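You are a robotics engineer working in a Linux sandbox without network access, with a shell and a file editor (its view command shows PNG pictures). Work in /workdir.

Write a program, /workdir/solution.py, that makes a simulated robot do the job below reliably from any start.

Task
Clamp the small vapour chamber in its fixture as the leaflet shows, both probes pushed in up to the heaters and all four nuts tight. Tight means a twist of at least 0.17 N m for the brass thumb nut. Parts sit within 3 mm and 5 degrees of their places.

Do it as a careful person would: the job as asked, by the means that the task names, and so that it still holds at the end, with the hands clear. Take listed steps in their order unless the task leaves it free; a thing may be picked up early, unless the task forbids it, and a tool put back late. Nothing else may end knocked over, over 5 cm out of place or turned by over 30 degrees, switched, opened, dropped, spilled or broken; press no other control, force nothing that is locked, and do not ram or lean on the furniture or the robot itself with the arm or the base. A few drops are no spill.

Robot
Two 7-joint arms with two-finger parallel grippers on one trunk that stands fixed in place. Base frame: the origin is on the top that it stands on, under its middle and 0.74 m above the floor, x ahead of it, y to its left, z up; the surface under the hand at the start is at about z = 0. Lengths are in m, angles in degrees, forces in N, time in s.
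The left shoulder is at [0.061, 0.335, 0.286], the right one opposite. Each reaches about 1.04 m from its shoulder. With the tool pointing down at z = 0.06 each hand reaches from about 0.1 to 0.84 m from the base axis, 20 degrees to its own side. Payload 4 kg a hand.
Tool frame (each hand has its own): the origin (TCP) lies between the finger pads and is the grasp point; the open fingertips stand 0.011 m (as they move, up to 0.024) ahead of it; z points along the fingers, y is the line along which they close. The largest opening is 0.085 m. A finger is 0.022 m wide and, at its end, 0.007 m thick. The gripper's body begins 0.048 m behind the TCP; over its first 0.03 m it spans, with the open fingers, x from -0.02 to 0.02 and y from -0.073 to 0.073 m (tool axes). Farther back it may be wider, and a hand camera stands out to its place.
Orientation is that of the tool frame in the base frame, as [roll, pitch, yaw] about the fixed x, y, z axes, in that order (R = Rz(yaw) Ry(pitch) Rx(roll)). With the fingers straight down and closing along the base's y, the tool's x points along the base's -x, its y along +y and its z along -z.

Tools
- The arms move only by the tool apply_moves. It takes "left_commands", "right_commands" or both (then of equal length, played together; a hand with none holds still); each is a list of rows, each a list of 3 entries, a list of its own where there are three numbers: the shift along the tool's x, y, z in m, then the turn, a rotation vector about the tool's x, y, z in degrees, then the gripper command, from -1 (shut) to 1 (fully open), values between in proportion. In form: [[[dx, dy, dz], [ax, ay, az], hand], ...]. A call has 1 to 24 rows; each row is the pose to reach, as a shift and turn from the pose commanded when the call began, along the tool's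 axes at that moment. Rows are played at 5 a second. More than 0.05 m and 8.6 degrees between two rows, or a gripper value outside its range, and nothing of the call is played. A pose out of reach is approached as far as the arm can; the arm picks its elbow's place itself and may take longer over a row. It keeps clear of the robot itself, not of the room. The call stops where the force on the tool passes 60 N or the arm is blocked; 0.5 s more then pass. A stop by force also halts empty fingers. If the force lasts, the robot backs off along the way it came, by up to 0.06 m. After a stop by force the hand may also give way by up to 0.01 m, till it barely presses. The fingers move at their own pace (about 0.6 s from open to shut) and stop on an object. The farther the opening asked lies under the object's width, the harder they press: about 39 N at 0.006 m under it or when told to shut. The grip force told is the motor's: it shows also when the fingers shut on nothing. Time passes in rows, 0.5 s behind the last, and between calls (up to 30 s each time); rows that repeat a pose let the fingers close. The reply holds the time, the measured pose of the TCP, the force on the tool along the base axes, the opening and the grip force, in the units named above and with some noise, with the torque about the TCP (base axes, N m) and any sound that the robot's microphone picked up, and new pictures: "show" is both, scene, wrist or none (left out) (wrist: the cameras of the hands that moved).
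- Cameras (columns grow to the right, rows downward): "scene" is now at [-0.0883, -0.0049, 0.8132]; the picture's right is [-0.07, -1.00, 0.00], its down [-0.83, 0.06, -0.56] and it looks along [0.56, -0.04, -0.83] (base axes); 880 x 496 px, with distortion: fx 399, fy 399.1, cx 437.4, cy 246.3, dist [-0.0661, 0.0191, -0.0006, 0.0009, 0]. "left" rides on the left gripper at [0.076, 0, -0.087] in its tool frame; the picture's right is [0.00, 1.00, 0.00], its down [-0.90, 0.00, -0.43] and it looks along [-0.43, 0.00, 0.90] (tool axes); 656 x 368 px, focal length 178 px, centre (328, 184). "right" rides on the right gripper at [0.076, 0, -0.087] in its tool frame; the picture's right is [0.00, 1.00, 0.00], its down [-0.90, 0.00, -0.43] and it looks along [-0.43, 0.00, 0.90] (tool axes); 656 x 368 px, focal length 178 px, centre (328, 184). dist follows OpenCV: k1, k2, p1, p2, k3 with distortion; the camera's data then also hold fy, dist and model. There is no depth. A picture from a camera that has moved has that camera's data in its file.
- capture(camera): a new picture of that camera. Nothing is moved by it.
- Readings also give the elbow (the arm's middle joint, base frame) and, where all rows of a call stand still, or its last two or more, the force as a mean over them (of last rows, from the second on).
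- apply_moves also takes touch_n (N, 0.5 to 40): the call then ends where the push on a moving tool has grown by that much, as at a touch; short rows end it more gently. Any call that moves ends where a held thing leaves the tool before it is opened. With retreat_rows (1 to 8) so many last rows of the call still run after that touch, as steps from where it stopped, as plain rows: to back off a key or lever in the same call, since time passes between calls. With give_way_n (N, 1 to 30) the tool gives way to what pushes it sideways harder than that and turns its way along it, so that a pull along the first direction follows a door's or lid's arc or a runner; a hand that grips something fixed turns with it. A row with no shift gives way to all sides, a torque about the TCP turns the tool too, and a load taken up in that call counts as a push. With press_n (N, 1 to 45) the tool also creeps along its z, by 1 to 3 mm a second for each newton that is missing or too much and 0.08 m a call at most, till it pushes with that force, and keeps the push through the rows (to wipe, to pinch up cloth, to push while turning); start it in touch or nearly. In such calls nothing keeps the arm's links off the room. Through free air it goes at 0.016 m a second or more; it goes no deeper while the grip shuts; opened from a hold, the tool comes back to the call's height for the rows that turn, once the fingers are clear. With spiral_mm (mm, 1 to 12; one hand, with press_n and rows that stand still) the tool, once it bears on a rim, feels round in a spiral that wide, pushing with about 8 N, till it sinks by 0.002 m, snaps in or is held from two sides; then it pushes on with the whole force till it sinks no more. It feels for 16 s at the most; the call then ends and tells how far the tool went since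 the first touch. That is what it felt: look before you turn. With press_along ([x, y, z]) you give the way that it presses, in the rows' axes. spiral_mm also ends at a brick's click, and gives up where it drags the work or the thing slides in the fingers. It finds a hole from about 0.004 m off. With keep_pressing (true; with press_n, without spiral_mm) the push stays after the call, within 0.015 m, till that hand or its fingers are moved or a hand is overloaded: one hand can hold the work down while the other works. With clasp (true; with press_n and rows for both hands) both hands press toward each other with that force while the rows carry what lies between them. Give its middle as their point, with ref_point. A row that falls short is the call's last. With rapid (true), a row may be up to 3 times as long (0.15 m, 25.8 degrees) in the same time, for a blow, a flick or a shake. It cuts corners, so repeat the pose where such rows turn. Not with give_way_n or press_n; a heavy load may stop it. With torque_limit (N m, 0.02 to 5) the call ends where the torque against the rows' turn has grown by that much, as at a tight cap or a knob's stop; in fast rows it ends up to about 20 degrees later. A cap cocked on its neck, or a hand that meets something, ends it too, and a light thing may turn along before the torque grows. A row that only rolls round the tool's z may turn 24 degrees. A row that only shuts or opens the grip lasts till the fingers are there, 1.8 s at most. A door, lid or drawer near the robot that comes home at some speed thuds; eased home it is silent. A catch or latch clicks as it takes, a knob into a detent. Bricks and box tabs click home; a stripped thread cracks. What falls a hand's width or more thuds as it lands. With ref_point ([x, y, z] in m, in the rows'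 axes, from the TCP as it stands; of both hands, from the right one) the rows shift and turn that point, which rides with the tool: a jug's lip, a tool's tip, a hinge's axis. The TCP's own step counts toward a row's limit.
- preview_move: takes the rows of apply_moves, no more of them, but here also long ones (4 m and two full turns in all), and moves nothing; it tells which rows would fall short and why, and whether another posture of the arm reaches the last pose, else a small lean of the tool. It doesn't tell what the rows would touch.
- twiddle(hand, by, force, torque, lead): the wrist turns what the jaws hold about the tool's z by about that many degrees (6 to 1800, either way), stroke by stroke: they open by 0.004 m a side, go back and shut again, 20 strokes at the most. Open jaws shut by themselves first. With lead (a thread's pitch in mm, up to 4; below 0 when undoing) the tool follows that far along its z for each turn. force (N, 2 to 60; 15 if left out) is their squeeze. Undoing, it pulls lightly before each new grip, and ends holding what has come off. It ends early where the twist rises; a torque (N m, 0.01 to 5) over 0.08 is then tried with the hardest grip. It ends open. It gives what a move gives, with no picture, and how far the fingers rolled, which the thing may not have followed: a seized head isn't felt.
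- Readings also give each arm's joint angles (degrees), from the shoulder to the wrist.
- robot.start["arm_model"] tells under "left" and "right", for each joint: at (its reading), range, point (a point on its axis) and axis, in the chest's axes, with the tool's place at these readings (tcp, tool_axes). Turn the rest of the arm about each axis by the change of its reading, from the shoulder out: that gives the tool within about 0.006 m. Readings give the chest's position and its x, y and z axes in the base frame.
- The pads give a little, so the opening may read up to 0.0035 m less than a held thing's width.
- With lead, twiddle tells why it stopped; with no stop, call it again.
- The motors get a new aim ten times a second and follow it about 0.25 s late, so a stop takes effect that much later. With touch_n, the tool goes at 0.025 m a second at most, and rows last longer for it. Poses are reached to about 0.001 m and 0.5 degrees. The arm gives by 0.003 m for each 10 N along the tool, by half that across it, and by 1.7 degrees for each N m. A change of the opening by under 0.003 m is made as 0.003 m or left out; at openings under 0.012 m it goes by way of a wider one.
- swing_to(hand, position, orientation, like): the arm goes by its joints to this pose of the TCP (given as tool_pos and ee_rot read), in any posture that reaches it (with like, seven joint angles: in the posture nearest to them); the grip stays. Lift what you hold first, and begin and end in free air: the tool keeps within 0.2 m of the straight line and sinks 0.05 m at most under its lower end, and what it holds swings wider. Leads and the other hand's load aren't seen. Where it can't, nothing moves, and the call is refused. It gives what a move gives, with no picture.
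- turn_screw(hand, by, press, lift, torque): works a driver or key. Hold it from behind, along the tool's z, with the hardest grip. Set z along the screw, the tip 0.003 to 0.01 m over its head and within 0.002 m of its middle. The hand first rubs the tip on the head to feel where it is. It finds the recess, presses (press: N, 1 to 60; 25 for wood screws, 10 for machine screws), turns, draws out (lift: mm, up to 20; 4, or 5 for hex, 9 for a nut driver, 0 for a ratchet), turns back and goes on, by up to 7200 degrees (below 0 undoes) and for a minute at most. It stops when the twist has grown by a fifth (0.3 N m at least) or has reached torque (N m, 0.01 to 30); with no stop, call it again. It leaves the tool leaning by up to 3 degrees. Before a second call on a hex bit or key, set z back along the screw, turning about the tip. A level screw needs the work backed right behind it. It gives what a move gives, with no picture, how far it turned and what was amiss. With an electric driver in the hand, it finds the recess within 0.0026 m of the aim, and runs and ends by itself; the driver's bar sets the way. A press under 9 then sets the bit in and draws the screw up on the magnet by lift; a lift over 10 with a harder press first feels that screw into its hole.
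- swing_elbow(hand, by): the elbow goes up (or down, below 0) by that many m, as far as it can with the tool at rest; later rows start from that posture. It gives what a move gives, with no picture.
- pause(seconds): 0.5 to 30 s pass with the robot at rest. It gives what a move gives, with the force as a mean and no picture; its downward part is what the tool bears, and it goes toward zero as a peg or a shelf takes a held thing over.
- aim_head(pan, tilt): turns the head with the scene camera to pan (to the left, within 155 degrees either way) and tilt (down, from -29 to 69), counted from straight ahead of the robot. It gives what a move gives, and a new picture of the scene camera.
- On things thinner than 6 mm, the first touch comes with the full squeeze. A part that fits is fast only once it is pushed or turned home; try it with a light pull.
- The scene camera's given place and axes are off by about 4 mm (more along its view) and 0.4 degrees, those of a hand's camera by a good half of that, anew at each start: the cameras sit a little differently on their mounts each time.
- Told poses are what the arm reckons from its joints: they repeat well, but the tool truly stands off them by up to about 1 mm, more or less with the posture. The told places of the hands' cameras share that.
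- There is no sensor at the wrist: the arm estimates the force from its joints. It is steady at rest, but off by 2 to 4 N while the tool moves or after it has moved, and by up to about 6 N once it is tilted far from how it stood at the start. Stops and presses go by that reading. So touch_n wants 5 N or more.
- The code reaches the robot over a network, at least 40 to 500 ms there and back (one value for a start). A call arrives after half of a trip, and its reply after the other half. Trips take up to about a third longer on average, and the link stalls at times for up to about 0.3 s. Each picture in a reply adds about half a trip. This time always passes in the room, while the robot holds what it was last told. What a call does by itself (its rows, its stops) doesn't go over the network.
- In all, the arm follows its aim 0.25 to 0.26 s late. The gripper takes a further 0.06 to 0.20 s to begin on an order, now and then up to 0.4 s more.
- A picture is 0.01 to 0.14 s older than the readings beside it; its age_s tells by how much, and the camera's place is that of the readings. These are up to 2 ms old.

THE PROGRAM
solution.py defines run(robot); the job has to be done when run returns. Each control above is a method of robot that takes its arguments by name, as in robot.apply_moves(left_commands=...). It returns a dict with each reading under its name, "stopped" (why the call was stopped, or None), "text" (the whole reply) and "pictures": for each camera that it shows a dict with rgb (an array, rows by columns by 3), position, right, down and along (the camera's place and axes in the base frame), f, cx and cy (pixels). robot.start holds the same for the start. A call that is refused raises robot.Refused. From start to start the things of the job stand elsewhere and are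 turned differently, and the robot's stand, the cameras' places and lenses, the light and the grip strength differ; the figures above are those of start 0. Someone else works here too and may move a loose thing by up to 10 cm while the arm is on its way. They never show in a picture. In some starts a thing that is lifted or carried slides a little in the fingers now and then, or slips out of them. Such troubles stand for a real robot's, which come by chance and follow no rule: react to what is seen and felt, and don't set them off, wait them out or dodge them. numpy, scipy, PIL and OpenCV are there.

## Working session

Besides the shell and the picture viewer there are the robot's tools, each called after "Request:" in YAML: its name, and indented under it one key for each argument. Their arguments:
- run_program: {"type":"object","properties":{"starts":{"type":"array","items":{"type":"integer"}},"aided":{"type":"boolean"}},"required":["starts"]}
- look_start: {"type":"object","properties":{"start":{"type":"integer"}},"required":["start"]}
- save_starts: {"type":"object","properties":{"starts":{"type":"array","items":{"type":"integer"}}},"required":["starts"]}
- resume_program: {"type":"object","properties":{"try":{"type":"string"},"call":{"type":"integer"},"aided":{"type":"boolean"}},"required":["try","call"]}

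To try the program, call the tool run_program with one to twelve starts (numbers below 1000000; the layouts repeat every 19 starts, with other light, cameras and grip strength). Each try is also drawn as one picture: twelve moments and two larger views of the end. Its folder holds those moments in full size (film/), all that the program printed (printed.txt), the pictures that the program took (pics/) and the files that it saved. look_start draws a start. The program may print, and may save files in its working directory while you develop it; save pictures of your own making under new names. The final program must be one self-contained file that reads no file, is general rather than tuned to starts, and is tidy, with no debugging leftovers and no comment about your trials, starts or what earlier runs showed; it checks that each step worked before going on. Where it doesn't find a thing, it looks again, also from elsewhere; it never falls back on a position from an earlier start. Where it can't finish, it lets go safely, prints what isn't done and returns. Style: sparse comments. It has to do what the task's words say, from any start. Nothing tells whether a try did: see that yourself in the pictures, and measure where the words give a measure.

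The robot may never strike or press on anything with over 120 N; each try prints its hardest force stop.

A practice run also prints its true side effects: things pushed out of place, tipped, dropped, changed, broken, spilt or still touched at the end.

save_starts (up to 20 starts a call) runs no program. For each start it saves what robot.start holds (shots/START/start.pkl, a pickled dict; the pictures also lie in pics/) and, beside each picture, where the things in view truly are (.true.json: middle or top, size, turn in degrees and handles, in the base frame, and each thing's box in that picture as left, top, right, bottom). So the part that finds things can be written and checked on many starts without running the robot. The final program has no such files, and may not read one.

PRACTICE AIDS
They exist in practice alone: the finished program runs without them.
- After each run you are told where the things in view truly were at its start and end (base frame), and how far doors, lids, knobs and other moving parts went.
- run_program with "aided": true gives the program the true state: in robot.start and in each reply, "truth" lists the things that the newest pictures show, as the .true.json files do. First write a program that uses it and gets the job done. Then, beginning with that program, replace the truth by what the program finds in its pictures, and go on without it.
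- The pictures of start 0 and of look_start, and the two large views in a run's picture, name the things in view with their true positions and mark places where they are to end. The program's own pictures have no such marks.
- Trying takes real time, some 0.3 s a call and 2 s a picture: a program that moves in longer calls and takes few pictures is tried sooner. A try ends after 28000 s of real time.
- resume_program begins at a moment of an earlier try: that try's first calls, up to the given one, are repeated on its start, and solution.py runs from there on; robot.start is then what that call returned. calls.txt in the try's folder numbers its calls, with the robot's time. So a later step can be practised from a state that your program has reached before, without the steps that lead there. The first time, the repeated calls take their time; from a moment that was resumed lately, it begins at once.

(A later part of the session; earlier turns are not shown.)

```bash
cd /workdir && cat src/a_geometry.py src/b_vision.py
```

```text
"""Builds the vapour chamber test stack in the order of its leaflet.

Lengths are in mm, angles in degrees, poses are 4x4 matrices in the base frame.
"""
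import collections
import contextlib
import copy
import functools
import itertools

import cv2
import numpy as np
from numpy.linalg import inv, norm
from scipy import ndimage
from scipy.spatial import ConvexHull
from scipy.spatial.transform import Rotation

# ---------------------------------------------------------------- geometry

X, Y, Z = np.eye(3)
CORNERS = np.array(list(itertools.product((-1.0, 1.0), repeat=3)))


def frame(x=0.0, y=0.0, z=0.0, yaw=0.0, pitch=0.0, roll=0.0):
    pose = np.eye(4)
    pose[:3, :3] = Rotation.from_euler("xyz", [roll, pitch, yaw], degrees=True).as_matrix()
    pose[:3, 3] = x, y, z
    return pose


def moved(pose, shift=(0, 0, 0), turn=(0, 0, 0)):
    """The pose shifted, and turned about its own origin, along the outer axes."""
    out = pose.copy()
    out[:3, :3] = cv2.Rodrigues(np.radians(turn, dtype=float))[0] @ pose[:3, :3]
    out[:3, 3] += shift
    return out


def at_height(pose, z):
    return moved(pose, Z * (z - pose[2, 3]))


def apply(pose, points):
    return np.asarray(points, float) @ pose[:3, :3].T + pose[:3, 3]


def turn_between(a, b):
    return Rotation.from_matrix(b[:3, :3] @ a[:3, :3].T).as_rotvec(degrees=True)


def distance(a, b):
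    return norm(a[:2, 3] - b[:2, 3])


def heading(vector):
    return np.degrees(np.arctan2(vector[1], vector[0]))


def yaw_of(pose):
    return heading(pose[:3, 1]) - 90


def tilt_of(pose):
    return np.degrees(np.arccos(min(1.0, abs(pose[2, 2]))))


def wrap(angle, period=360):
    return (angle + period / 2) % period - period / 2


def box(x, y, z):
    """A box from its ranges, as the matrix that maps the cube of side 2 onto it."""
    ranges = np.array([x, y, z], float)
    out = np.diag([*np.abs(ranges[:, 1] - ranges[:, 0]) / 2, 1])
    out[:3, 3] = ranges.mean(1)
    return out


def beam(a, b, width, depth):
    """A box from point a to point b; its width lies as nearly along x as it can."""
    along = np.subtract(b, a) / 2
    third = np.cross(along, X + 1e-6 * Y)
    third /= norm(third)
    out = np.eye(4)
    out[:3, :3] = np.c_[np.cross(third, along) / norm(along) * width / 2, along, third * depth / 2]
    out[:3, 3] = a + along
    return out


def corners(boxes):
    return np.einsum("nij,kj->nki", boxes[:, :3, :3], CORNERS) + boxes[:, None, :3, 3]


def gap(first, second):
    """A lower bound on the distance between two sets of boxes, by separating axes."""
    ends = [b[:, :3, :3].transpose(0, 2, 1) for b in (first, second)]
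    offsets = first[:, None, :3, 3] - second[None, :, :3, 3]
    spans = [np.abs(e).sum(1) for e in ends]
    rough = (np.abs(offsets) - spans[0][:, None] - spans[1][None]).max(2)
    i, j = np.nonzero(rough < 30)
    if not len(i):
        return 30.0
    a, b = ends[0][i], ends[1][j]
    axes = np.concatenate([a, b, np.cross(a[:, :, None], b[:, None]).reshape(-1, 9, 3) + 1e-6], 1)
    axes /= norm(axes, axis=2, keepdims=True)
    reach = np.abs(axes @ np.concatenate([a, b], 1).transpose(0, 2, 1)).sum(2)
    return min(30.0, (np.abs(axes @ offsets[i, j][:, :, None])[..., 0] - reach).max(1).min())


def hidden(points, eye, boxes):
    """Which of the points have a box between them and the eye."""
    if not len(boxes):
        return np.zeros(len(points), bool)
    back = inv(boxes)
    start = (back[:, :3, :3] @ eye + back[:, :3, 3])[:, :, None]
    way = back[:, :3, :3] @ (points - eye).T + 1e-9
    one, two = (-1 - start) / way, (1 - start) / way
    enter, leave = np.minimum(one, two).max(1), np.maximum(one, two).min(1)
    return ((enter < leave) & (enter < 1) & (enter > 0)).any(0)


# ---------------------------------------------------------------- models

def outline(x, y, cut=0.0):
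    return np.array([(sx * (x - a), sy * (y - b))
                     for sx, sy in ((1, 1), (-1, 1), (-1, -1), (1, -1))
                     for a, b in (((0, cut), (cut, 0))[::sx * sy] if cut else ((0, 0),))])


def circle(radius, sides=24):
    angles = np.arange(sides) * 2 * np.pi / sides
    return radius * np.c_[np.cos(angles), np.sin(angles)]


def level(points, z):
    return np.c_[points, np.full(len(points), z)]


def prism(points, low, high):
    return np.r_[level(points, low), level(points, high)]


def bevelled(x, y, z, bevel):
    return np.concatenate([CORNERS * (np.array([x, y, z]) - bevel + bevel * a) for a in (X, Y, Z)])


def hull_edges(body):
    """The edges of a convex body, each with the normals of its two faces."""
    hull = ConvexHull(body)
    normals = hull.equations[:, :3]
    return [(*body[np.delete(vertices, k)], normals[face], normals[other], 0)
            for face, (vertices, others) in enumerate(zip(hull.simplices, hull.neighbors))
            for k, other in enumerate(others) if other > face and normals[face] @ normals[other] < 0.9999]


class Shape:
    """Convex bodies, further lines that show on them, and boxes for the room that they take."""

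    def __init__(self, bodies, boxes, lines=(), screens=(), step=1.3):
        self.body = bodies[0] if bodies else np.zeros((1, 3))
        self.half = np.abs(self.body).max(0)
        self.boxes, self.screens = (np.array(b).reshape(-1, 4, 4) for b in (boxes, screens))
        segments = [edge for body in bodies for edge in hull_edges(body)]
        for points, normal in lines:
            pairs = zip(points, np.roll(points, -1, 0)) if len(points) > 2 else [np.array(points, float)]
            segments += [(a, b, normal, 0 * normal, 1) for a, b in pairs]
        rows = []
        for a, b, first, second, drawn in segments:
            count = max(1, round(norm(b - a) / step))
            rows += [np.r_[a + (b - a) * (k + 0.5) / count, (b - a) / count, first, second, drawn]
                     for k in range(count)]
        self.points, self.steps, self.first, self.second, drawn = np.split(np.array(rows), [3, 6, 9, 12], 1)
        self.drawn = drawn[:, 0] > 0

    def edges(self, eye):
        """Points on the edges that show from the eye, and the short steps along them."""
        sight = eye - self.points
        first, second = (sight * self.first).sum(1), (sight * self.second).sum(1)
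        shown = np.where(self.drawn, first > 0.25 * norm(sight, axis=1), first * second < 0)
        shown &= ~hidden(self.points, eye, self.screens)
        return self.points[shown], self.steps[shown]

    def rest_height(self, pose):
        return -(corners(self.boxes[:1])[0] @ pose[2, :3]).min()


def ring(radius, half, bore):
    lines = [(level(circle(r, n), s * half), s * Z) for s in (1, -1) for r, n in ((radius, 24), (bore, 12))]
    return Shape([prism(circle(radius), -half, half)], [box((-radius, radius), (-radius, radius), (-half, half))], lines)


STUDS = [(-28, 62), (28, -62), (28, 62), (-28, -62)]
PINS = [(-28, 33), (-28, -33), (28, 33), (28, -33), (-11, 43), (-11, -43)]
POCKETS = [20, -20]
PLATE_TOP, PIN_TOP, SHOULDER_TOP, STUD_TOP = 12, 47.5, 45, 88
PROBE_TIP = 64
FINS = box((-38, 38), (-25, 25), (4, 28))

# Each part has its origin in the middle of its body, x along it and z up.
SHAPES = {
    "cradle": Shape([prism(outline(40, 25), -9, 9)], [box((-40, 40), (-25, 25), (-9, 9))],
                    [(level(outline(10.25, 10.25) + (x, 0), 9), Z) for x in POCKETS]),
    "heater": Shape([bevelled(10, 10, 11.5, 1)], [box((-10, 10), (-10, 10), (-11.5, 11.5))],
                    [(level(outline(9.5, 9.5), s * 11), s * Z) for s in (1, -1)]),
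    "probe": Shape([bevelled(16, 8, 8, 1.5)], [box((-16, 16), (-8, 8), (-8, 8)), box((16, PROBE_TIP), (-2, 2), (-2, 2))],
                   [(np.array([(22, y, 0), (PROBE_TIP - 1, y, 0)]), Z) for y in (1.2, -1.2)],
                   [box((-16, 16), (-6, 6), (-6, 6))]),
    "chamber": Shape([prism(outline(40, 25, 5), -1, 1)], [box((-40, 40), (-25, 25), (-2.25, 2.25)), box((40, 54), (10, 14), (-2, 2))],
                     [(level(outline(11.5, 3.7) - (0, 16), 2.2), Z)]
                     + [(np.array([(41, y, 0), (53, y, 0)]), Z) for y in (10.5, 13.5)]),
    "sink": Shape([prism(outline(75, 40), -4, 4)], [box((-75, 75), (-40, 40), (-4, 4)), FINS], screens=[FINS]),
    "sleeve": ring(8, 13, 3.5),
    "nut": ring(12.2, 8.5, 3.2),
}
NEEDED = {"cradle": 1, "heater": 2, "probe": 2, "chamber": 1, "sink": 1, "sleeve": 4, "nut": 4}
SYMMETRY = {"cradle": 180, "heater": 90, "probe": 360, "chamber": 360, "sink": 180, "sleeve": 0, "nut": 0}


@functools.cache
def symmetries(kind):
    rolls = {"probe": (0, 90, 180, 270), "heater": (0, 180), "sleeve": (0, 180), "nut": (0, 180)}.get(kind, (0,))
    return np.array([frame(roll=b) @ frame(yaw=a) for a in range(0, 360, SYMMETRY[kind] or 15) for b in rolls])


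def twins(kind, pose):
    """The poses in which a part looks the same."""
    return pose @ symmetries(kind)


def nearest_twin(kind, pose, other):
    return max(twins(kind, pose), key=lambda twin: (twin[:3, :3] * other[:3, :3]).sum())


# The fixture has its origin on the bench amid the studs, x toward its back.
POSTS = ([(spot, 6.5, PLATE_TOP, SHOULDER_TOP) for spot in STUDS] + [(spot, 2.6, SHOULDER_TOP, STUD_TOP) for spot in STUDS]
         + [(spot, 2.5, PLATE_TOP, PIN_TOP) for spot in PINS])


def post_boxes(scale):
    return [box((x - scale * r, x + scale * r), (y - scale * r, y + scale * r), z) for (x, y), r, *z in POSTS]


PLATE = Shape([prism(outline(73.65, 88.65) - (23, 0), PLATE_TOP - 0.01, PLATE_TOP)]
              + [prism(circle(r, 16) + spot, low, high) for spot, r, low, high in POSTS],
              [box((-98, 52), (-90, 90), (0, PLATE_TOP)), box((-35, -11), (-114, 114), (0, 5))] + post_boxes(1),
              screens=post_boxes(0.65), step=2.5)

# The chamber's rest is bolted down to the left of the fixture.
REST_TOP = 14
REST = frame(10, 200) @ np.array([box((-12, 12), (-57, 57), (0, 2)), box((-15, 15), (-35, 35), (0, 3))]
                                 + [box((-15, 15), (s * 26, s * 31), (0, REST_TOP)) for s in (1, -1)]
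                                 + [box((-4, 4), (s * 42, s * 50), (0, 4.5)) for s in (1, -1)])

# The leaflet has its origin in the middle of its foot, x toward its back.
SHEET = np.array([(0, -210, 3), (0, 210, 3), (188, 210, 263), (188, -210, 263)], float)
LEAFLET = Shape([np.r_[SHEET, SHEET + (1, 0, -1)]],
                [frame(yaw=90) @ beam((0, -5, 0), (0, -193, 260), 420, 12), box((110, 600), (-210, 210), (0, 140)),
                 box((185, 600), (-260, 260), (0, 275))], step=8)


# ---------------------------------------------------------------- pictures

NO_BOXES = np.zeros((0, 4, 4))
OPPONENT = np.array([[0.25, 0.35, 0.2], [1.1, -1.1, 0.0], [0.35, 0.35, -0.7]], np.float32)
FLAT = (20, 20, 0, 0, 0, 20)


def sample(image, uv, how=cv2.INTER_LINEAR):
    """The image at points given as (rows, columns, 2)."""
    return cv2.remap(image, np.ascontiguousarray(uv, np.float32), None, how, borderMode=cv2.BORDER_REPLICATE)


class View:
    """A picture, balanced on the green mat and sorted by colour, with the pose of its camera."""

    def __init__(self, picture, screens=NO_BOXES):
        self.focal = np.array([picture["f"], picture.get("fy", picture["f"])])
        self.centre = np.array([picture["cx"], picture["cy"]]) - 0.5
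        self.pose = frame(*np.multiply(picture["position"], 1000))
        self.pose[:3, :3] = Rotation.from_matrix(np.c_[picture["right"], picture["down"], picture["along"]]).as_matrix()
        self.screens = screens
        rgb = np.asarray(picture["rgb"], np.float32)
        if picture.get("dist") is not None:
            lens = np.array([[self.focal[0], 0, self.centre[0]], [0, self.focal[1], self.centre[1]], [0, 0, 1]])
            rgb = cv2.undistort(rgb, lens, np.asarray(picture["dist"], float))
        self.size = np.array(rgb.shape[1::-1])
        self.sort_colours(cv2.GaussianBlur(rgb, (0, 0), 0.6))

    def sort_colours(self, rgb):
        red, blue = (np.log((rgb[..., k] + 6) / (rgb[..., 1] + 6)) for k in (0, 2))
        green = (red < -0.12) & (red + blue < -0.25) & (blue < 0.15) & (blue > -0.6) & (rgb[..., 1] > 35)
        if green.mean() > 0.02:
            cast = np.exp([-0.31 - np.median(red[green]), 0, -0.16 - np.median(blue[green])])
            gains = cast * 120 / np.median(rgb[..., 1][green])
        else:
            gains = np.ones(3)
        glare = rgb[..., 1] > 235
        rgb = rgb * gains.astype(np.float32)
        self.image = rgb @ OPPONENT.T
        hue, depth, value = cv2.split(cv2.cvtColor(cv2.GaussianBlur(rgb, (0, 0), 0.6), cv2.COLOR_RGB2HSV))
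        hue = wrap(hue - 90) + 90
        warm = (depth > 0.17) & (depth * value > 14)
        mat = (hue > 95) & (hue < 190) & (depth > 0.085) & (depth * value > 7) & (value > 22) & ~glare
        self.value = value
        self.colours = {
            "mat": mat,
            "red": warm & (hue < 19),
            "copper": warm & (hue > 14) & (hue < 37),
            "yellow": warm & (hue > 35) & (hue < 68),
            "pale": (depth < 0.17) & (value > 60) & ~mat | glare,
            "glare": glare,
            "black": (value < 45) & ~mat & ~warm | (value < 150) & (depth < 0.3) & (hue > 200),
        }

    @property
    def eye(self):
        return self.pose[:3, 3]

    def behind(self, *boxes):
        """This view with more things that hide what lies behind them."""
        view = copy.copy(self)
        view.screens = np.concatenate([self.screens, *boxes])
        return view

    def project(self, points):
        local = (points - self.eye) @ self.pose[:3, :3]
        return local[..., :2] / np.maximum(local[..., 2:], 1) * self.focal + self.centre

    def ground(self, uv, z):
        """Where the rays of these pixels meet the level z."""
        uv = np.atleast_2d(uv)
        rays = np.c_[(uv - self.centre) / self.focal, np.ones(len(uv))] @ self.pose[:3, :3].T
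        return self.eye + rays * (z - self.eye[2]) / np.minimum(rays[:, 2:], -1e-3)

    def sees(self, points, margin=3, screened=True):
        uv = self.project(points)
        within = ((uv > margin) & (uv < self.size - 1 - margin)).all(1)
        return within & ~hidden(points, self.eye, self.screens) if screened else within

    def at(self, points):
        """The rows and columns at which points show."""
        uv = np.clip(np.round(self.project(points)), 0, self.size - 1).astype(int)
        return uv[..., 1], uv[..., 0]

    def has(self, colour, points):
        return self.colours[colour][self.at(points)]

    def cover(self, boxes):
        """A mask of what the boxes take up in the picture."""
        mask = np.zeros(self.size[::-1], np.uint8)
        for points in corners(boxes):
            if ((points - self.eye) @ self.pose[:3, 2]).min() > 10:
                cv2.fillConvexPoly(mask, cv2.convexHull(np.round(self.project(points)).astype(np.int32)), 1)
        return mask > 0

    def pixel(self, point):
        """The size of a pixel at that point."""
        return max(1.0, (point - self.eye) @ self.pose[:3, 2]) / self.focal[0]
< truncated lines 359-379 >
...)
        rows, best = np.arange(len(uv)), merit.argmax(1)
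        a, b, c = before[rows, best], middle[rows, best], after[rows, best]
        shift = offsets[1:-1][best] + 0.125 * (a - c) / np.minimum(a - 2 * b + c, -1e-6)
        return shift, np.clip((b - 4) / 12, 0, 1) * (merit[rows, best] > 0)


def edge_equations(shape, pose, view, reach):
    """Linear equations for the shift and turn of a shape, with their errors and weights."""
    points, uv, normals, length = view.edges(shape, pose)
    if len(points) < 4:
        return np.zeros((0, 6)), np.zeros(0), np.zeros(0)
    error, weight = view.nearest_edges(uv, normals, reach)
    slope = np.stack([((view.project(points + 0.1 * a) - uv) * normals).sum(1) * 10 for a in (X, Y, Z)], 1)
    return np.c_[slope, np.radians(np.cross(points - pose[:3, 3], slope))], error, weight * np.minimum(length, 1.5)


def fit(shape, pose, views, freedom=FLAT, reach=3.0, axes=np.eye(3)):
    """Moves a shape till its edges lie on those in the views.

    freedom tells how far off its shift and turn along the axes may be.
    """
    basis = np.kron(np.eye(2), axes) * freedom
    total = np.zeros(6)
    for width in (reach, max(1.5, 0.6 * reach), max(1.2, 0.35 * reach), 1.2, 1.0):
        rows, error, weight = (np.concatenate(a) for a in zip(*(edge_equations(shape, pose, v, width) for v in views)))
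        rows = rows @ basis
        step = np.zeros(6)
        for _ in range(4):
            trust = 1.5 * weight / (1 + ((error - rows @ step) / (0.35 * width)) ** 2)
            step = np.linalg.solve(rows.T * trust @ rows + np.eye(6), rows.T * trust @ error - total)
        total += step
        pose = moved(pose, *np.split(basis @ step, 2))
    return pose


def support(shape, pose, view):
    """The share of a shape's visible edges that the picture bears out."""
    points, uv, normals, length = view.edges(shape, pose)
    if length.sum() < 10:
        return 0.0
    error, weight = view.nearest_edges(uv, normals, 1.5)
    return float(np.average(weight * np.exp(-0.5 * (error / 0.6) ** 2), weights=length))


def best_match(shape, poses, shifts, view, half=1.0):
    """Of the poses, each tried at all the shifts, the one that lies best on the picture's edges."""
    best = (0.0, poses[0])
    for pose in poses:
        points, _, normals, length = view.edges(shape, pose)
        if len(points) < 4:
            continue
        some = slice(None, None, 1 + len(points) // 120)
        strength = view.contrast(view.project(points[some] + shifts[:, None]), normals[some], half)
        scores = strength / (strength + 40) @ length[some] / length[some].sum()
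        if scores.max() > best[0]:
            best = (scores.max(), moved(pose, shifts[scores.argmax()]))
    return best[1]


def lattice(reach, step, first=X, second=Y):
    ticks = np.arange(-round(reach / step), round(reach / step) + 1) * step
    return np.array([a * first + b * second for a in ticks for b in ticks])


# ---------------------------------------------------------------- finding things

COLOUR = {"cradle": "red", "heater": "copper", "chamber": "copper", "probe": "yellow", "nut": "yellow",
          "sleeve": "pale", "sink": "black"}
SHINY = ("heater", "chamber", "nut")
AREAS = {"cradle": (1500, 8000), "heater": (120, 1500), "chamber": (1200, 7000), "probe": (200, 1600),
         "nut": (130, 1600), "sleeve": (60, 1100), "sink": (4000, 26000)}
LYING = frame(roll=90)
CLOSE = 1.3


class Part:
    """A part as last seen: how sure that was, the size of a pixel on it, and whether it was studied from all sides."""

    def __init__(self, kind, pose, score=1.0, pixel=1.0, studied=False):
        self.kind, self.pose, self.score, self.pixel, self.studied = kind, pose, score, pixel, studied
        self.shape = SHAPES[kind]

    @property
    def merit(self):
        return self.score - 0.15 * self.pixel + 0.3 * self.studied

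    @property
    def on_mat(self):
        return np.abs(self.pose[2, :3]).max() > 0.998 and self.spot[2] - self.shape.rest_height(self.pose) < 3.5

    @property
    def upright(self):
        return nearest_twin(self.kind, self.pose, np.eye(4))[2, 2] > 0.999

    @property
    def boxes(self):
        return self.pose @ self.shape.boxes

    @property
    def spot(self):
        return self.pose[:3, 3]

    def gone(self, view):
        """Whether a view shows bare mat in its place."""
        points = np.r_[upper_face(self.kind, self.pose), self.spot + level(circle(3 * view.pixel(self.spot), 8), 0)]
        seen = view.sees(points)
        return view.pixel(self.spot) < 2.6 and seen.mean() > 0.7 and view.has("mat", points[seen]).mean() > 0.85

    def overlaps(self, other):
        doubt = 4 * max(self.pixel, other.pixel)
        if self.kind == other.kind:
            return distance(self.pose, other.pose) < self.shape.half[:2].min() + doubt
        return any((np.abs(apply(inv(a.pose), b.spot))[:2] < a.shape.half[:2] + doubt).all()
                   for a, b in ((self, other), (other, self)))


def upper_face(kind, pose):
    """Points on the side of a part that looks up. Its other sides may mirror the mat."""
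    half = SHAPES[kind].half
    up = np.abs(pose[2, :3]).argmax()
    if not SYMMETRY[kind] and up == 2:
        return apply(pose, level(circle(0.72 * half[0], 16), half[2] * np.sign(pose[2, 2])))
    if not SYMMETRY[kind]:
        return apply(pose, np.outer(np.linspace(-0.8, 0.8, 9), half * Z)) + half[0] * Z
    first, second = np.delete(np.diag(half), up, 0)
    return apply(pose, lattice(0.7, 0.35, first, second) + np.diag(half)[up] * np.sign(pose[2, up]))


def surroundings(kind, pose, view):
    """Pixels just outside the outline of a part."""
    hull = cv2.convexHull(view.project(apply(pose, SHAPES[kind].body)).astype(np.float32))[:, 0]
    rim = np.concatenate([np.linspace(a, b, 2 + int(norm(b - a) / 2))[1:] for a, b in zip(hull, np.roll(hull, 1, 0))])
    outward = rim - rim.mean(0)
    uv = np.clip(np.round(rim + 3.5 * outward / (norm(outward, axis=1, keepdims=True) + 1e-9)), 0, view.size - 1).astype(int)
    return uv[:, 1], uv[:, 0]


def coloured(kind, points, view):
    own = view.has(COLOUR[kind], points) | (kind in SHINY) & view.has("glare", points)
    return min(1.0, (own & view.sees(points)).mean() / 0.75)


def marks(kind, pose, view):
    """Tells like parts apart by their bore, and the chamber's ends by its label and tube."""
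    if kind == "chamber":
        label = apply(pose, lattice(1, 0.5, 9 * X, 2.5 * Y) + (0, -16, 2))
        tube = apply(pose, [(x, 12, 0) for x in range(44, 54, 2)])
        return 0.4 + 0.4 * min(1.0, 2 * view.has("pale", label).mean()) + 0.2 * (1 - view.has("mat", tube).mean())
    if kind in ("cradle", "sink") or tilt_of(pose) > 45:
        return 1.0
    spots = pose[:3, 3] + level(np.r_[[(0, 0)], circle(5.8, 8)], SHAPES[kind].half[2])
    light = sample(view.value, view.project(spots)[None])[0]
    bore = np.clip((1 - light[0] / (np.median(light[1:]) + 1)) / 0.25, 0, 1)
    return 1 - 0.5 * bore if SYMMETRY[kind] else 0.6 + 0.4 * bore


def likeness(kind, pose, view):
    """How well edges and colours in the view agree with such a part in that pose, from 0 to 1."""
    shape, around = SHAPES[kind], surroundings(kind, pose, view)
    shown = view.sees(apply(pose, shape.body), 0).mean()
    apart = (1 - 0.8 * view.colours[COLOUR[kind]][around].mean()) * min(1.0, 0.5 + view.colours["mat"][around].mean())
    return float(np.sqrt(support(shape, pose, view) * shown) * coloured(kind, upper_face(kind, pose), view)
                 * apart * marks(kind, pose, view))


def stances(kind, yaws, close):
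    """The ways in which a part may rest, in groups of like poses. Toppled ones are told only from close by."""
    turns = np.arange(0, 180, 12.0)
    toppled = [[frame(yaw=a) @ LYING for a in turns]] * close
    if kind in ("sleeve", "nut"):
        return [[frame()]] + toppled
    if kind == "heater":
        return [[frame(yaw=a / 2) for a in turns]] + toppled
    return [[frame(yaw=a + end) for a in yaws] for end in ((0, 180) if SYMMETRY[kind] == 360 else (0,))]


def steady(kind, pose):
    """The freedom of a part that keeps its height and its tilt."""
    return 20, 20, 0, 0, 0, 20 * (SYMMETRY[kind] > 0 or tilt_of(pose) > 45)


def reading(kind, pose, view):
    """A part in that pose, rated by the view; one that stands square on the mat is the likelier."""
    odd = tilt_of(pose) > 1 or pose[2, 3] > SHAPES[kind].half[2] + 4
    return Part(kind, pose, likeness(kind, pose, view) * (0.85 if odd else 1), view.pixel(pose[:3, 3]))


def seen_again(part, view):
    """A known part as a closer view shows it. One that was studied keeps the way it lies."""
    freedom = steady(part.kind, part.pose) if part.on_mat else (1, 1, 0.3, 0.5, 0.5, 2)
    again = reading(part.kind, fit(part.shape, part.pose, [view], freedom), view)
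    again.studied = part.studied and again.score > 0.4 * part.score
    return again


def recognise(kind, spot, yaw, view, floor=0.0):
    """The best reading of a patch at that spot as a part of this kind."""
    shape, pixel = SHAPES[kind], view.pixel(spot)
    size = shape.half.max()
    shifts = lattice(max(4.0, 2 * pixel, 0.2 * size), max(0.9 * pixel, 0.035 * size))
    parts = []
    for group in stances(kind, yaw + np.arange(-12, 13, 4.0), int(pixel < CLOSE)):
        poses = [moved(p, (spot[0], spot[1], floor + shape.rest_height(p))) for p in group]
        parts.append(reading(kind, fit(shape, best_match(shape, poses, shifts, view), [view], steady(kind, poses[0]), 2), view))
    best = max(parts, key=lambda p: p.score)
    if kind == "chamber" and 0.1 < best.score < 0.85 and pixel < 2:
        best = max(parts + list(propped(best, view)), key=lambda p: p.score)
    return best


def propped(part, view):
    """Readings of a flat part that lies partly or wholly on something."""
    for roll, pitch in ((0, 0), (20, 0), (-20, 0), (0, 11), (0, -11), (15, 8), (15, -8), (-15, 8), (-15, -8)):
        pose = part.pose @ frame(pitch=pitch, roll=roll)
        height = part.shape.rest_height(pose) if roll or pitch else REST_TOP
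        pose[:3, 3] = view.ground(view.project(part.spot), height)[0]
        pose = best_match(part.shape, [pose @ frame(yaw=a) for a in (-8, -4, 0, 4, 8)], lattice(4, part.pixel), view)
        pose = fit(part.shape, pose, [view], (5, 5, 5, 8, 8, 5), 3)
        lowest = pose[2, 3] - part.shape.rest_height(pose)
        if abs(lowest) < 3.5 and tilt_of(pose) > 4 or abs(lowest - REST_TOP) < 5 and tilt_of(pose) < 5:
            for end in (0, 180):
                yield reading(part.kind, fit(part.shape, pose @ frame(yaw=end), [view], (2, 2, 3, 3, 3, 2), 1.5), view)


def patches(view, colour, known):
    """The outlines of the patches of a colour outside the known things, and of the holes in them."""
    mask = view.colours[colour].astype(np.uint8)
    if colour in ("pale", "black"):
        mask = cv2.morphologyEx(mask, cv2.MORPH_OPEN, np.ones((2, 2) if colour == "pale" else (3, 3), np.uint8))
    if colour != "pale":
        mask = cv2.morphologyEx(mask, cv2.MORPH_CLOSE, np.ones((3, 3), np.uint8))
    outlines = cv2.findContours(mask * ~known, cv2.RETR_LIST, cv2.CHAIN_APPROX_NONE)[0]
    holes = cv2.findContours(view.colours[colour].astype(np.uint8), cv2.RETR_LIST, cv2.CHAIN_APPROX_NONE)[0]
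    return [[c[:, 0].astype(float) for c in found if len(c) >= 4 and sense * cv2.contourArea(c, True) > 0]
            for found, sense in ((outlines, -1), (holes, 1))]


def proposals(view, kind, known, floor=0.0):
    """Spots, each with a yaw, where a part of this kind may be."""
    half, apart, found = SHAPES[kind].half[2], max(4.0, 0.2 * SHAPES[kind].half.max()), []
    for colour in [COLOUR[kind]] + ["glare"] * (kind in SHINY):
        outlines, holes = patches(view, colour, known)
        tries = [(c, share * half, AREAS[kind]) for c in outlines for share in (1.1, 2)]
        tries += [(c, 2 * half, (6, 90)) for c in holes if not SYMMETRY[kind]]
        for contour, height, (least, most) in tries:
            rim = view.ground(contour, floor + height)[:, :2].astype(np.float32)
            middle, sides, angle = cv2.minAreaRect(rim)
            spot = np.r_[middle, floor + half]
            if least < cv2.contourArea(cv2.convexHull(rim)) < most and all(norm(spot - s) > apart for s, _ in found):
                found.append((spot, angle + 90 * (sides[0] < sides[1])))
    return found


def sifted(parts):
    """The parts that have no better rival in their place."""
    kept = []
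    for part in sorted(parts, key=lambda p: -p.score - 0.3 * p.studied):
        if part.score > 0.12 and not any(part.overlaps(other) for other in kept):
            kept.append(part)
    return kept


def find_fixture(view):
    """The fixture's two poses, since its front is hard to tell, and how sure they are: a grey oblong on green."""
    step = 4
    xs, ys = np.arange(-100, 1100, step), np.arange(-750, 750, step)
    points = np.stack([*np.meshgrid(xs, ys, indexing="ij"), np.full((len(xs), len(ys)), PLATE_TOP)], -1)
    seen = view.sees(points.reshape(-1, 3)).reshape(points.shape[:2])
    grey, mat = ((view.has(c, points) & seen).astype(np.float32) for c in ("pale", "mat"))
    cells = np.stack(np.meshgrid(*[np.arange(-38, 39) * step] * 2, indexing="ij"), -1)
    best = (0.0, frame())
    for yaw in range(0, 180, 4):
        outside = (np.abs(cells @ frame(yaw=yaw)[:2, :2]) - (75, 90)).max(2)
        face, border = ((outside < -2) & (outside > -22)).astype(np.float32), ((outside > 5) & (outside < 20)).astype(np.float32)
        scores = cv2.filter2D(grey, -1, face / face.sum()) * cv2.filter2D(mat, -1, border / border.sum())
        i, j = np.unravel_index(scores.argmax(), scores.shape)
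        if scores[i, j] > best[0]:
            best = (scores[i, j], frame(xs[i], ys[j], 0, yaw))
    return [fit(PLATE, best[1] @ frame(yaw=end) @ frame(23), [view], reach=4) for end in (0, 180)], float(best[0])


def find_leaflet(view, fixture):
    """The pose of the leaflet behind the fixture, and how sure it is: a pale sheet on green."""
    up, across = (SHEET[3] - SHEET[0]) / norm(SHEET[3] - SHEET[0]), np.linspace(-190, 190, 12)

    def border(margin):
        foot = [SHEET[0] * Z + y * Y - margin * up for y in across]
        return np.array(foot + [SHEET[0] * Z + s * (210 + margin) * Y + t * up for s in (1, -1) for t in range(20, 200, 25)])

    inner, outer = np.r_[border(-4), border(-12)], np.r_[border(6), border(16)]
    shifts = (lattice(150, 6) + 190 * X) @ fixture[:3, :3].T
    best = (0.0, fixture @ frame(120))
    for yaw in range(-24, 25, 2):
        pose = fixture @ frame(yaw=yaw)
        scores = (view.has("pale", apply(pose, inner) + shifts[:, None]).mean(1)
                  * view.has("mat", apply(pose, outer) + shifts[:, None]).mean(1))
        if scores.max() > best[0]:
            best = (scores.max(), moved(pose, shifts[scores.argmax()]))
    return fit(LEAFLET, best[1], [view], reach=2), float(best[0])
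```

```bash
cd /workdir && sed -n 95,125p src/b_vision.py && cat src/b_wstudy.py src/c_motion.py
```

```text
                cv2.fillConvexPoly(mask, cv2.convexHull(np.round(self.project(points)).astype(np.int32)), 1)
        return mask > 0

    def pixel(self, point):
        """The size of a pixel at that point."""
        return max(1.0, (point - self.eye) @ self.pose[:3, 2]) / self.focal[0]

    def edges(self, shape, pose):
        """The visible edge points of a shape, with their pixels, normals and lengths in the picture."""
        points, steps = shape.edges(apply(inv(pose), self.eye))
        points, steps = apply(pose, points), steps @ pose[:3, :3].T
        seen = self.sees(points)
        points, steps = points[seen], steps[seen]
        uv = self.project(points)
        along = self.project(points + steps) - uv
        length = norm(along, axis=1) + 1e-9
        return points, uv, along[:, ::-1] * (1, -1) / length[:, None], length

    def contrast(self, uv, normals, half=0.75, how=cv2.INTER_LINEAR):
        return norm(sample(self.image, uv + half * normals, how) - sample(self.image, uv - half * normals, how), axis=-1)

    def nearest_edges(self, uv, normals, reach):
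        """How far along each normal the likeliest edge lies, and how much it counts."""
        offsets = np.arange(-reach - 1, reach + 1.01, 0.25)
        strength = self.contrast(uv[:, None] + normals[:, None] * offsets[:, None], normals[:, None], 0.5, cv2.INTER_CUBIC)
        before, middle, after = strength[:, :-2], strength[:, 1:-1], strength[:, 2:]
        merit = middle * np.exp(-0.5 * (offsets[1:-1] / (0.7 * reach)) ** 2) * (middle >= before) * (middle >= after)
        rows, best = np.arange(len(uv)), merit.argmax(1)
        a, b, c = before[rows, best], middle[rows, best], after[rows, best]
        shift = offsets[1:-1][best] + 0.125 * (a - c) / np.minimum(a - 2 * b + c, -1e-6)
        return shift, np.clip((b - 4) / 12, 0, 1) * (merit[rows, best] > 0)


# ---------------------------------------------------------------- parts that have fallen

def blot(kind, view, alike):
    """A map of a view: 1 where it shows an unknown part of this kind, 0 on known things like it, else below 0."""
    known = cv2.dilate(view.cover(alike).astype(np.uint8), np.ones((5, 5), np.uint8)) > 0
    own = (view.colours[COLOUR[kind]] & ~known).astype(np.uint8)
    own = cv2.morphologyEx(cv2.morphologyEx(own, cv2.MORPH_OPEN, np.ones((2, 2), np.uint8)), cv2.MORPH_CLOSE, np.ones((5, 5), np.uint8))
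    cv2.drawContours(own, cv2.findContours(own, cv2.RETR_EXTERNAL, cv2.CHAIN_APPROX_SIMPLE)[0], -1, 1, -1)
    return np.where(own, 1.0, np.where(known | view.colours["glare"], 0.0, -1.5))


def block(centre, reach, count):
    """A lattice of points in space."""
    ticks = [np.linspace(c - r, c + r, n) for c, r, n in zip(centre, np.broadcast_to(reach, 3), np.broadcast_to(count, 3))]
    return np.stack(np.meshgrid(*ticks, indexing="ij"), -1)


def likeliest_spot(kind, spot, views, blots):
    """The place near a spot on which the blots of the views meet best."""
    points = block((spot[0], spot[1], 54), (180, 180, 52), (91, 91, 27))
    votes = np.mean([b[v.at(points)] * v.sees(points.reshape(-1, 3), screened=False).reshape(points.shape[:3])
                     for v, b in zip(views, blots)], 0)
    mass = ndimage.gaussian_filter(np.maximum(votes - 0.4, 0), SHAPES[kind].half.mean() / 7, mode="constant")
    mass /= 1 + (norm((points - spot)[..., :2], axis=-1) / 150) ** 2
    return points.reshape(-1, 3)[mass.argmax()] if mass.max() > 0.02 else None


def outline_poses(kind, centre, views, blots):
    """Poses near a point in which a part best fills its blots, climbed to from random starts."""
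    half, count = SHAPES[kind].half, 41
    reach = 1.3 * norm(half) + 12
    points = block(centre, reach, count).reshape(-1, 3)
    field = np.mean([b[v.at(points)] * v.sees(points) for v, b in zip(views, blots)], 0) - (points[:, 2] < 0)
    field = ndimage.gaussian_filter(field.reshape(count, count, count), 0.6)
    inner = block((0, 0, 0), 0.85 * half, (5, 4, 3)).reshape(-1, 3)
    if not SYMMETRY[kind]:
        inner = np.concatenate([level(circle(0.85 * half[0], 12), z) for z in np.linspace(-0.85, 0.85, 3) * half[2]])
    if kind == "sink":
        inner = np.r_[inner, apply(FINS, 0.8 * CORNERS)]

    def worth(turns, spots):
        cells = (np.einsum("nij,kj->ink", turns.as_matrix(), inner) + (spots - centre + reach).T[..., None]) * (count - 1) / (2 * reach)
        return ndimage.map_coordinates(field, cells, order=1, cval=-1.5).mean(1)

    rng = np.random.default_rng(0)
    turns, spots = Rotation.random(600, rng), centre + rng.normal(0, 2, (600, 3))
    best = worth(turns, spots)
    for spread in np.geomspace(1, 0.1, 60):
        new_turns = Rotation.from_rotvec(rng.normal(0, 0.25 * spread, spots.shape)) * turns
        new_spots = spots + rng.normal(0, 0.15 * half.max() * spread, spots.shape)
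        scores = worth(new_turns, new_spots)
        better = scores > best
        turns[better], spots[better], best[better] = new_turns[better], new_spots[better], scores[better]
    poses = np.tile(np.eye(4), (len(spots), 1, 1))
    poses[:, :3, :3], poses[:, :3, 3] = turns.as_matrix(), spots
    return poses[np.argsort(-best)]


def study(kind, spot, views, alike):
    """Finds a part near a spot, however it lies, from several views. alike are the known things of its colour."""
    shape, blots = SHAPES[kind], [blot(kind, view, alike) for view in views]
    centre = likeliest_spot(kind, spot, views, blots)
    if centre is None:
        return None
    guesses = []
    for pose in outline_poses(kind, centre, views, blots):
        if len(guesses) < 40 and all(norm(turn_between(nearest_twin(kind, pose, g), g)) > 10 for g in guesses):
            guesses.append(pose)
    poses = [fit(shape, pose, views, (4, 4, 4, 12, 12, 12)) for pose in guesses]
    scores = [np.mean([likeness(kind, pose, view) for view in views]) for pose in poses]
    best = int(np.argmax(scores))
    return Part(kind, nearest_twin(kind, poses[best], np.eye(4)), scores[best], studied=True)


# ---------------------------------------------------------------- arms

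DOWN = np.diag([-1.0, 1, -1, 1])
CAMERA = frame(75.7, 0, -86.3) @ frame(pitch=-25.5) @ frame(yaw=90)
WIDEST = 85
SAFE_HEIGHT = 370
UPPER_ARM, FOREARM, WRIST = 421, 314, 309.5
TRUNK = np.array([box((-70, 45), (-35, 35), (0, 900)), box((-55, 55), (-50, 50), (0, 25))])
PALM = [box((-38, 38), (-38, 38), (-130, -66)), box((-45, 45), (-45, 45), (-WRIST - 40, -130)),
        box((38, 106), (-23, 23), (-124, -78)), box((-58, -38), (-25, 25), (-128, -78)),
        box((38, 90), (-48, 48), (-192, -133))]


class Trouble(Exception):
    """A step did not go as it should."""


def tool(x, y, z, yaw, pitch=0.0):
    return frame(x, y, z, yaw, -pitch) @ DOWN


def backed(pose, by):
    return pose @ frame(z=-by)


def tips(width):
    """How far the fingertips stand ahead of the TCP."""
    return np.sqrt(57.15 ** 2 - (width / 2 - 5.4) ** 2) - 32.7


@functools.lru_cache(maxsize=32)
def hand(width):
    """The gripper as boxes in the tool frame; the first two are the pads."""
    half, tip = width / 2, tips(width)
    finger = [(11, half, half + 7.5, tip - 38, tip), (9, half + 7.5, half + 15, tip - 38, tip - 5),
              (19, half, half + 31, tip - 58, tip - 38)]
    return np.array([box((-x, x), (s * a, s * b), (top, end)) for x, a, b, top, end in finger for s in (1, -1)]
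                    + [box((-20, 20), (-max(63, half + 31), max(63, half + 31)), (-90, min(-48, tip - 58)))] + PALM)


def pad_edges(width):
    """The edges of the open pads that stand out in a hand's own picture."""
    tip = tips(width) + 0.6
    ends = [((-10.8, 0, -33), (-10.8, 0, -3)), ((-8, 0, 0), (8.5, 0, 0)), ((10.6, 1.6, -33), (10.6, 1.6, -3)),
            ((10.6, 0.7, 0), (10.6, 6, 0)), ((10.6, 2.2, -36.9), (10.6, 6, -36.9))]
    return Shape([], [], [(np.add(e, (0, width / 2, tip)) * (1, s, 1), X) for e in ends for s in (1, -1)])


def blend(a, b, share, spin=0.0):
    """The pose that share of the way from a to b, with so many degrees of the way as a turn about the upright."""
    rest = turn_between(a, moved(b, turn=-spin * Z))
    return moved(moved(a, share * (b - a)[:3, 3], share * rest), turn=share * spin * Z)


def between(a, b, step=45.0, spin=0.0):
    """Poses on the straight way from a to b, a row apart."""
    turn = abs(spin) + norm(turn_between(a, moved(b, turn=-spin * Z)))
    count = int(max(1, np.ceil(norm((b - a)[:3, 3]) / step), np.ceil(turn / 8)))
    return [blend(a, b, k / count, spin) for k in range(1, count + 1)]


class Arm:
    """One arm. It keeps the commanded pose, since rows count from that."""

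    def __init__(self, robot, side):
        self.robot, self.side = robot, side
        self.sign = 1 if side == "left" else -1
        self.shoulder = 1000 * np.add(robot.start["arm_model"][side]["point"][1], robot.start["chest position"])
        self.column = frame(*self.shoulder)[None] @ box((-48, 48), (-48, 48), (-self.shoulder[2], 50))
        self.home = tool(430, self.sign * 560, SAFE_HEIGHT, self.sign * 210)
        self.mounts, self.shunned = [], []
        self.load, self.holding = NO_BOXES, 0
        self.read(robot.start)
        self.aim, self.opening = self.pose, min(WIDEST, self.width)

    def read(self, reply):
        roll, pitch, yaw = reply[f"{self.side}_ee_rot"]
        self.pose = frame(*np.multiply(reply[f"{self.side}_tool_pos"], 1000), yaw, pitch, roll)
        self.width = 1000 * reply[f"{self.side}_gripper_width"]
        self.force = np.array(reply[f"{self.side}_force"])
        self.joints = np.array(reply[f"{self.side}_joint angles"])
        self.elbow = np.multiply(reply[f"{self.side}_elbow"], 1000)
        self.reply = reply

    def rows(self, poses):
        grip = float(np.clip(2 * self.opening / WIDEST - 1, -1, 1))
        rows, turn = [], np.zeros(3)
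        for step in inv(self.aim) @ np.array(poses):
            short = turn_between(np.eye(4), step)
            turn = min(short, short * (1 - 360 / max(norm(short), 1e-9)), key=lambda t: norm(t - turn))
            rows.append([(step[:3, 3] / 1000).tolist(), turn.tolist(), grip])
        return {f"{self.side}_commands": rows}

    def play(self, poses, **options):
        """Goes through the poses and tells whether it got to the last."""
        for first in range(0, len(poses), 20):
            some = poses[first:first + 20]
            self.read(self.robot.apply_moves(**self.rows(some), **options))
            off = norm(self.pose[:3, 3] - some[-1][:3, 3]) > 8 or norm(turn_between(self.pose, some[-1])) > 3
            if self.reply["stopped"] or off or "press_n" in options:
                self.aim = self.pose
                return False
            self.aim = some[-1]
        return True

    def move(self, pose, step=45.0, **options):
        return self.play(between(self.aim, pose, step) + [pose], **options)

    def settle(self, pose, within=0.4):
        """Goes to a pose in free air, works off what is left of the way, and counts from there."""
        if norm((pose - self.aim)[:3, 3]) > 0.1:
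            self.move(pose, 20)
        for _ in range(3):
            off, turn = (pose - self.pose)[:3, 3], turn_between(self.pose, pose)
            if norm(off * (1, 1, 0.6)) > within or norm(turn) > 0.5:
                share = np.clip(1 - 0.3 / (norm(off) + 1e-9), 0.6, 1)
                self.move(moved(self.aim, share * off, turn * (norm(turn) > 0.5)))
        self.aim = pose

    def feel(self, goal, force, near=1.0):
        """Goes toward the goal till it is near or a touch has stopped it twice in one place."""
        for _ in range(5):
            start = self.pose[:3, 3]
            if self.move(goal, 4, touch_n=force) or min(norm(self.pose[:3, 3] - start) / 0.8,
                                                        norm((goal - self.pose)[:3, 3]) / near) < 1:
                break

    def check_load(self):
        if self.holding and (self.width < self.holding - 7 or "left the tool" in str(self.reply["stopped"])):
            self.load, self.holding = NO_BOXES, 0
            raise Trouble("the part has slipped out of the fingers")

    def swing(self, pose):
        like = [-self.sign * heading(pose[:3, 3] - self.shoulder), 20, 0, 95, 0, 65, self.sign * (180 - self.roll(pose))]
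        angles = Rotation.from_matrix(pose[:3, :3]).as_euler("xyz", degrees=True)
        try:
            self.read(self.robot.swing_to(hand=self.side, position=(pose[:3, 3] / 1000).tolist(), orientation=angles.tolist(), like=like))
        except self.robot.Refused:
            return
        self.aim = self.pose

    def twiddle(self, by, torque):
        """Turns a nut clockwise and tells whether the twist rose to the torque."""
        self.read(self.robot.twiddle(hand=self.side, by=by, lead=1.0, torque=torque))
        self.aim, self.opening = self.pose, self.width
        return "rose to the torque" in self.reply["text"]

    def grip(self, opening):
        self.opening = opening
        self.play([self.aim] * 2)

    def look(self):
        """A picture from the hand. With the fingers wide open it also shows how the camera sits on its mount."""
        view = View(self.robot.capture(camera=self.side)["pictures"][self.side])
        view.tool = view.pose @ inv(CAMERA)
        view.tool[:3, 3] = self.pose[:3, 3]
        if self.width > WIDEST - 0.3 and len(self.mounts) < 7:
            pads, view.pose = pad_edges(self.width), CAMERA
            shifts = np.concatenate([lattice(6, 0.5) + z * Z for z in range(-8, 9)]) @ CAMERA[:3, :3].T
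            seen = fit(pads, best_match(pads, [np.eye(4)], shifts, view), [view], (3, 3, 3, 0, 0, 0), 1.5)
            self.mounts += [-seen[:3, 3]] * (support(pads, seen, view) > 0.5)
        view.pose = view.tool @ moved(CAMERA, np.median(self.mounts, 0) if self.mounts else 0)
        view.screens = view.tool @ hand(self.width)[:7]
        return view

    def links(self, pose):
        """The elbow, at its highest, and the wrist for a pose of the tool."""
        wrist = apply(pose, -WRIST * Z)
        span = norm(wrist - self.shoulder)
        along = (wrist - self.shoulder) / span
        up = Z - along * along[2] - 1e-3 * X
        middle = np.clip((span ** 2 + UPPER_ARM ** 2 - FOREARM ** 2) / (2 * span), -UPPER_ARM, UPPER_ARM)
        return self.shoulder + middle * along + np.sqrt(UPPER_ARM ** 2 - middle ** 2) * up / norm(up), wrist

    def slack(self, pose):
        """How far, in mm or degrees, a pose lies within the arm's reach."""
        elbow, wrist = self.links(pose)
        span = norm(wrist - self.shoulder)
        bend = np.degrees(np.arccos(np.clip((wrist - elbow) @ pose[:3, 2] / FOREARM, -1, 1)))
        outward = (wrist - self.shoulder)[:2]
        lean = (elbow - self.shoulder)[:2] @ outward / norm(outward)
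        slack = min(span - 255, 726 - span, 3 * (113 - bend), lean - 55)
        return min(slack, 3 * (gap(self.limbs(pose), TRUNK) - 5)) if slack > -50 else slack

    def limbs(self, pose):
        elbow, wrist = self.links(pose)
        return np.array([beam(self.shoulder, elbow, 95, 95), beam(elbow, wrist, 85, 85)])

    def roll(self, pose):
        """About where the last joint stands for a pose, from 0 to 360 over its range."""
        return (yaw_of(pose) - heading(apply(pose, -WRIST * Z) - self.shoulder)) % 360

    def spin(self, a, b):
        """The turn about the upright from pose a to pose b that keeps the last joint within its range."""
        start = self.roll(a) + 360 * round((180 - self.sign * self.joints[6] - self.roll(a)) / 360)
        swing = wrap(heading(apply(b, -WRIST * Z) - self.shoulder) - heading(apply(a, -WRIST * Z) - self.shoulder))
        return self.roll(b) - start + swing

    def reaches(self, poses):
        """Whether the robot's own preview passes these poses."""
        for count in (24, 12, 6):
            some = poses[::-max(1, -(-len(poses) // count))][::-1]
            try:
                return f"{self.side} hand would fall short" not in self.robot.preview_move(**self.rows(some))
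            except self.robot.Refused:
                continue
        return False
```

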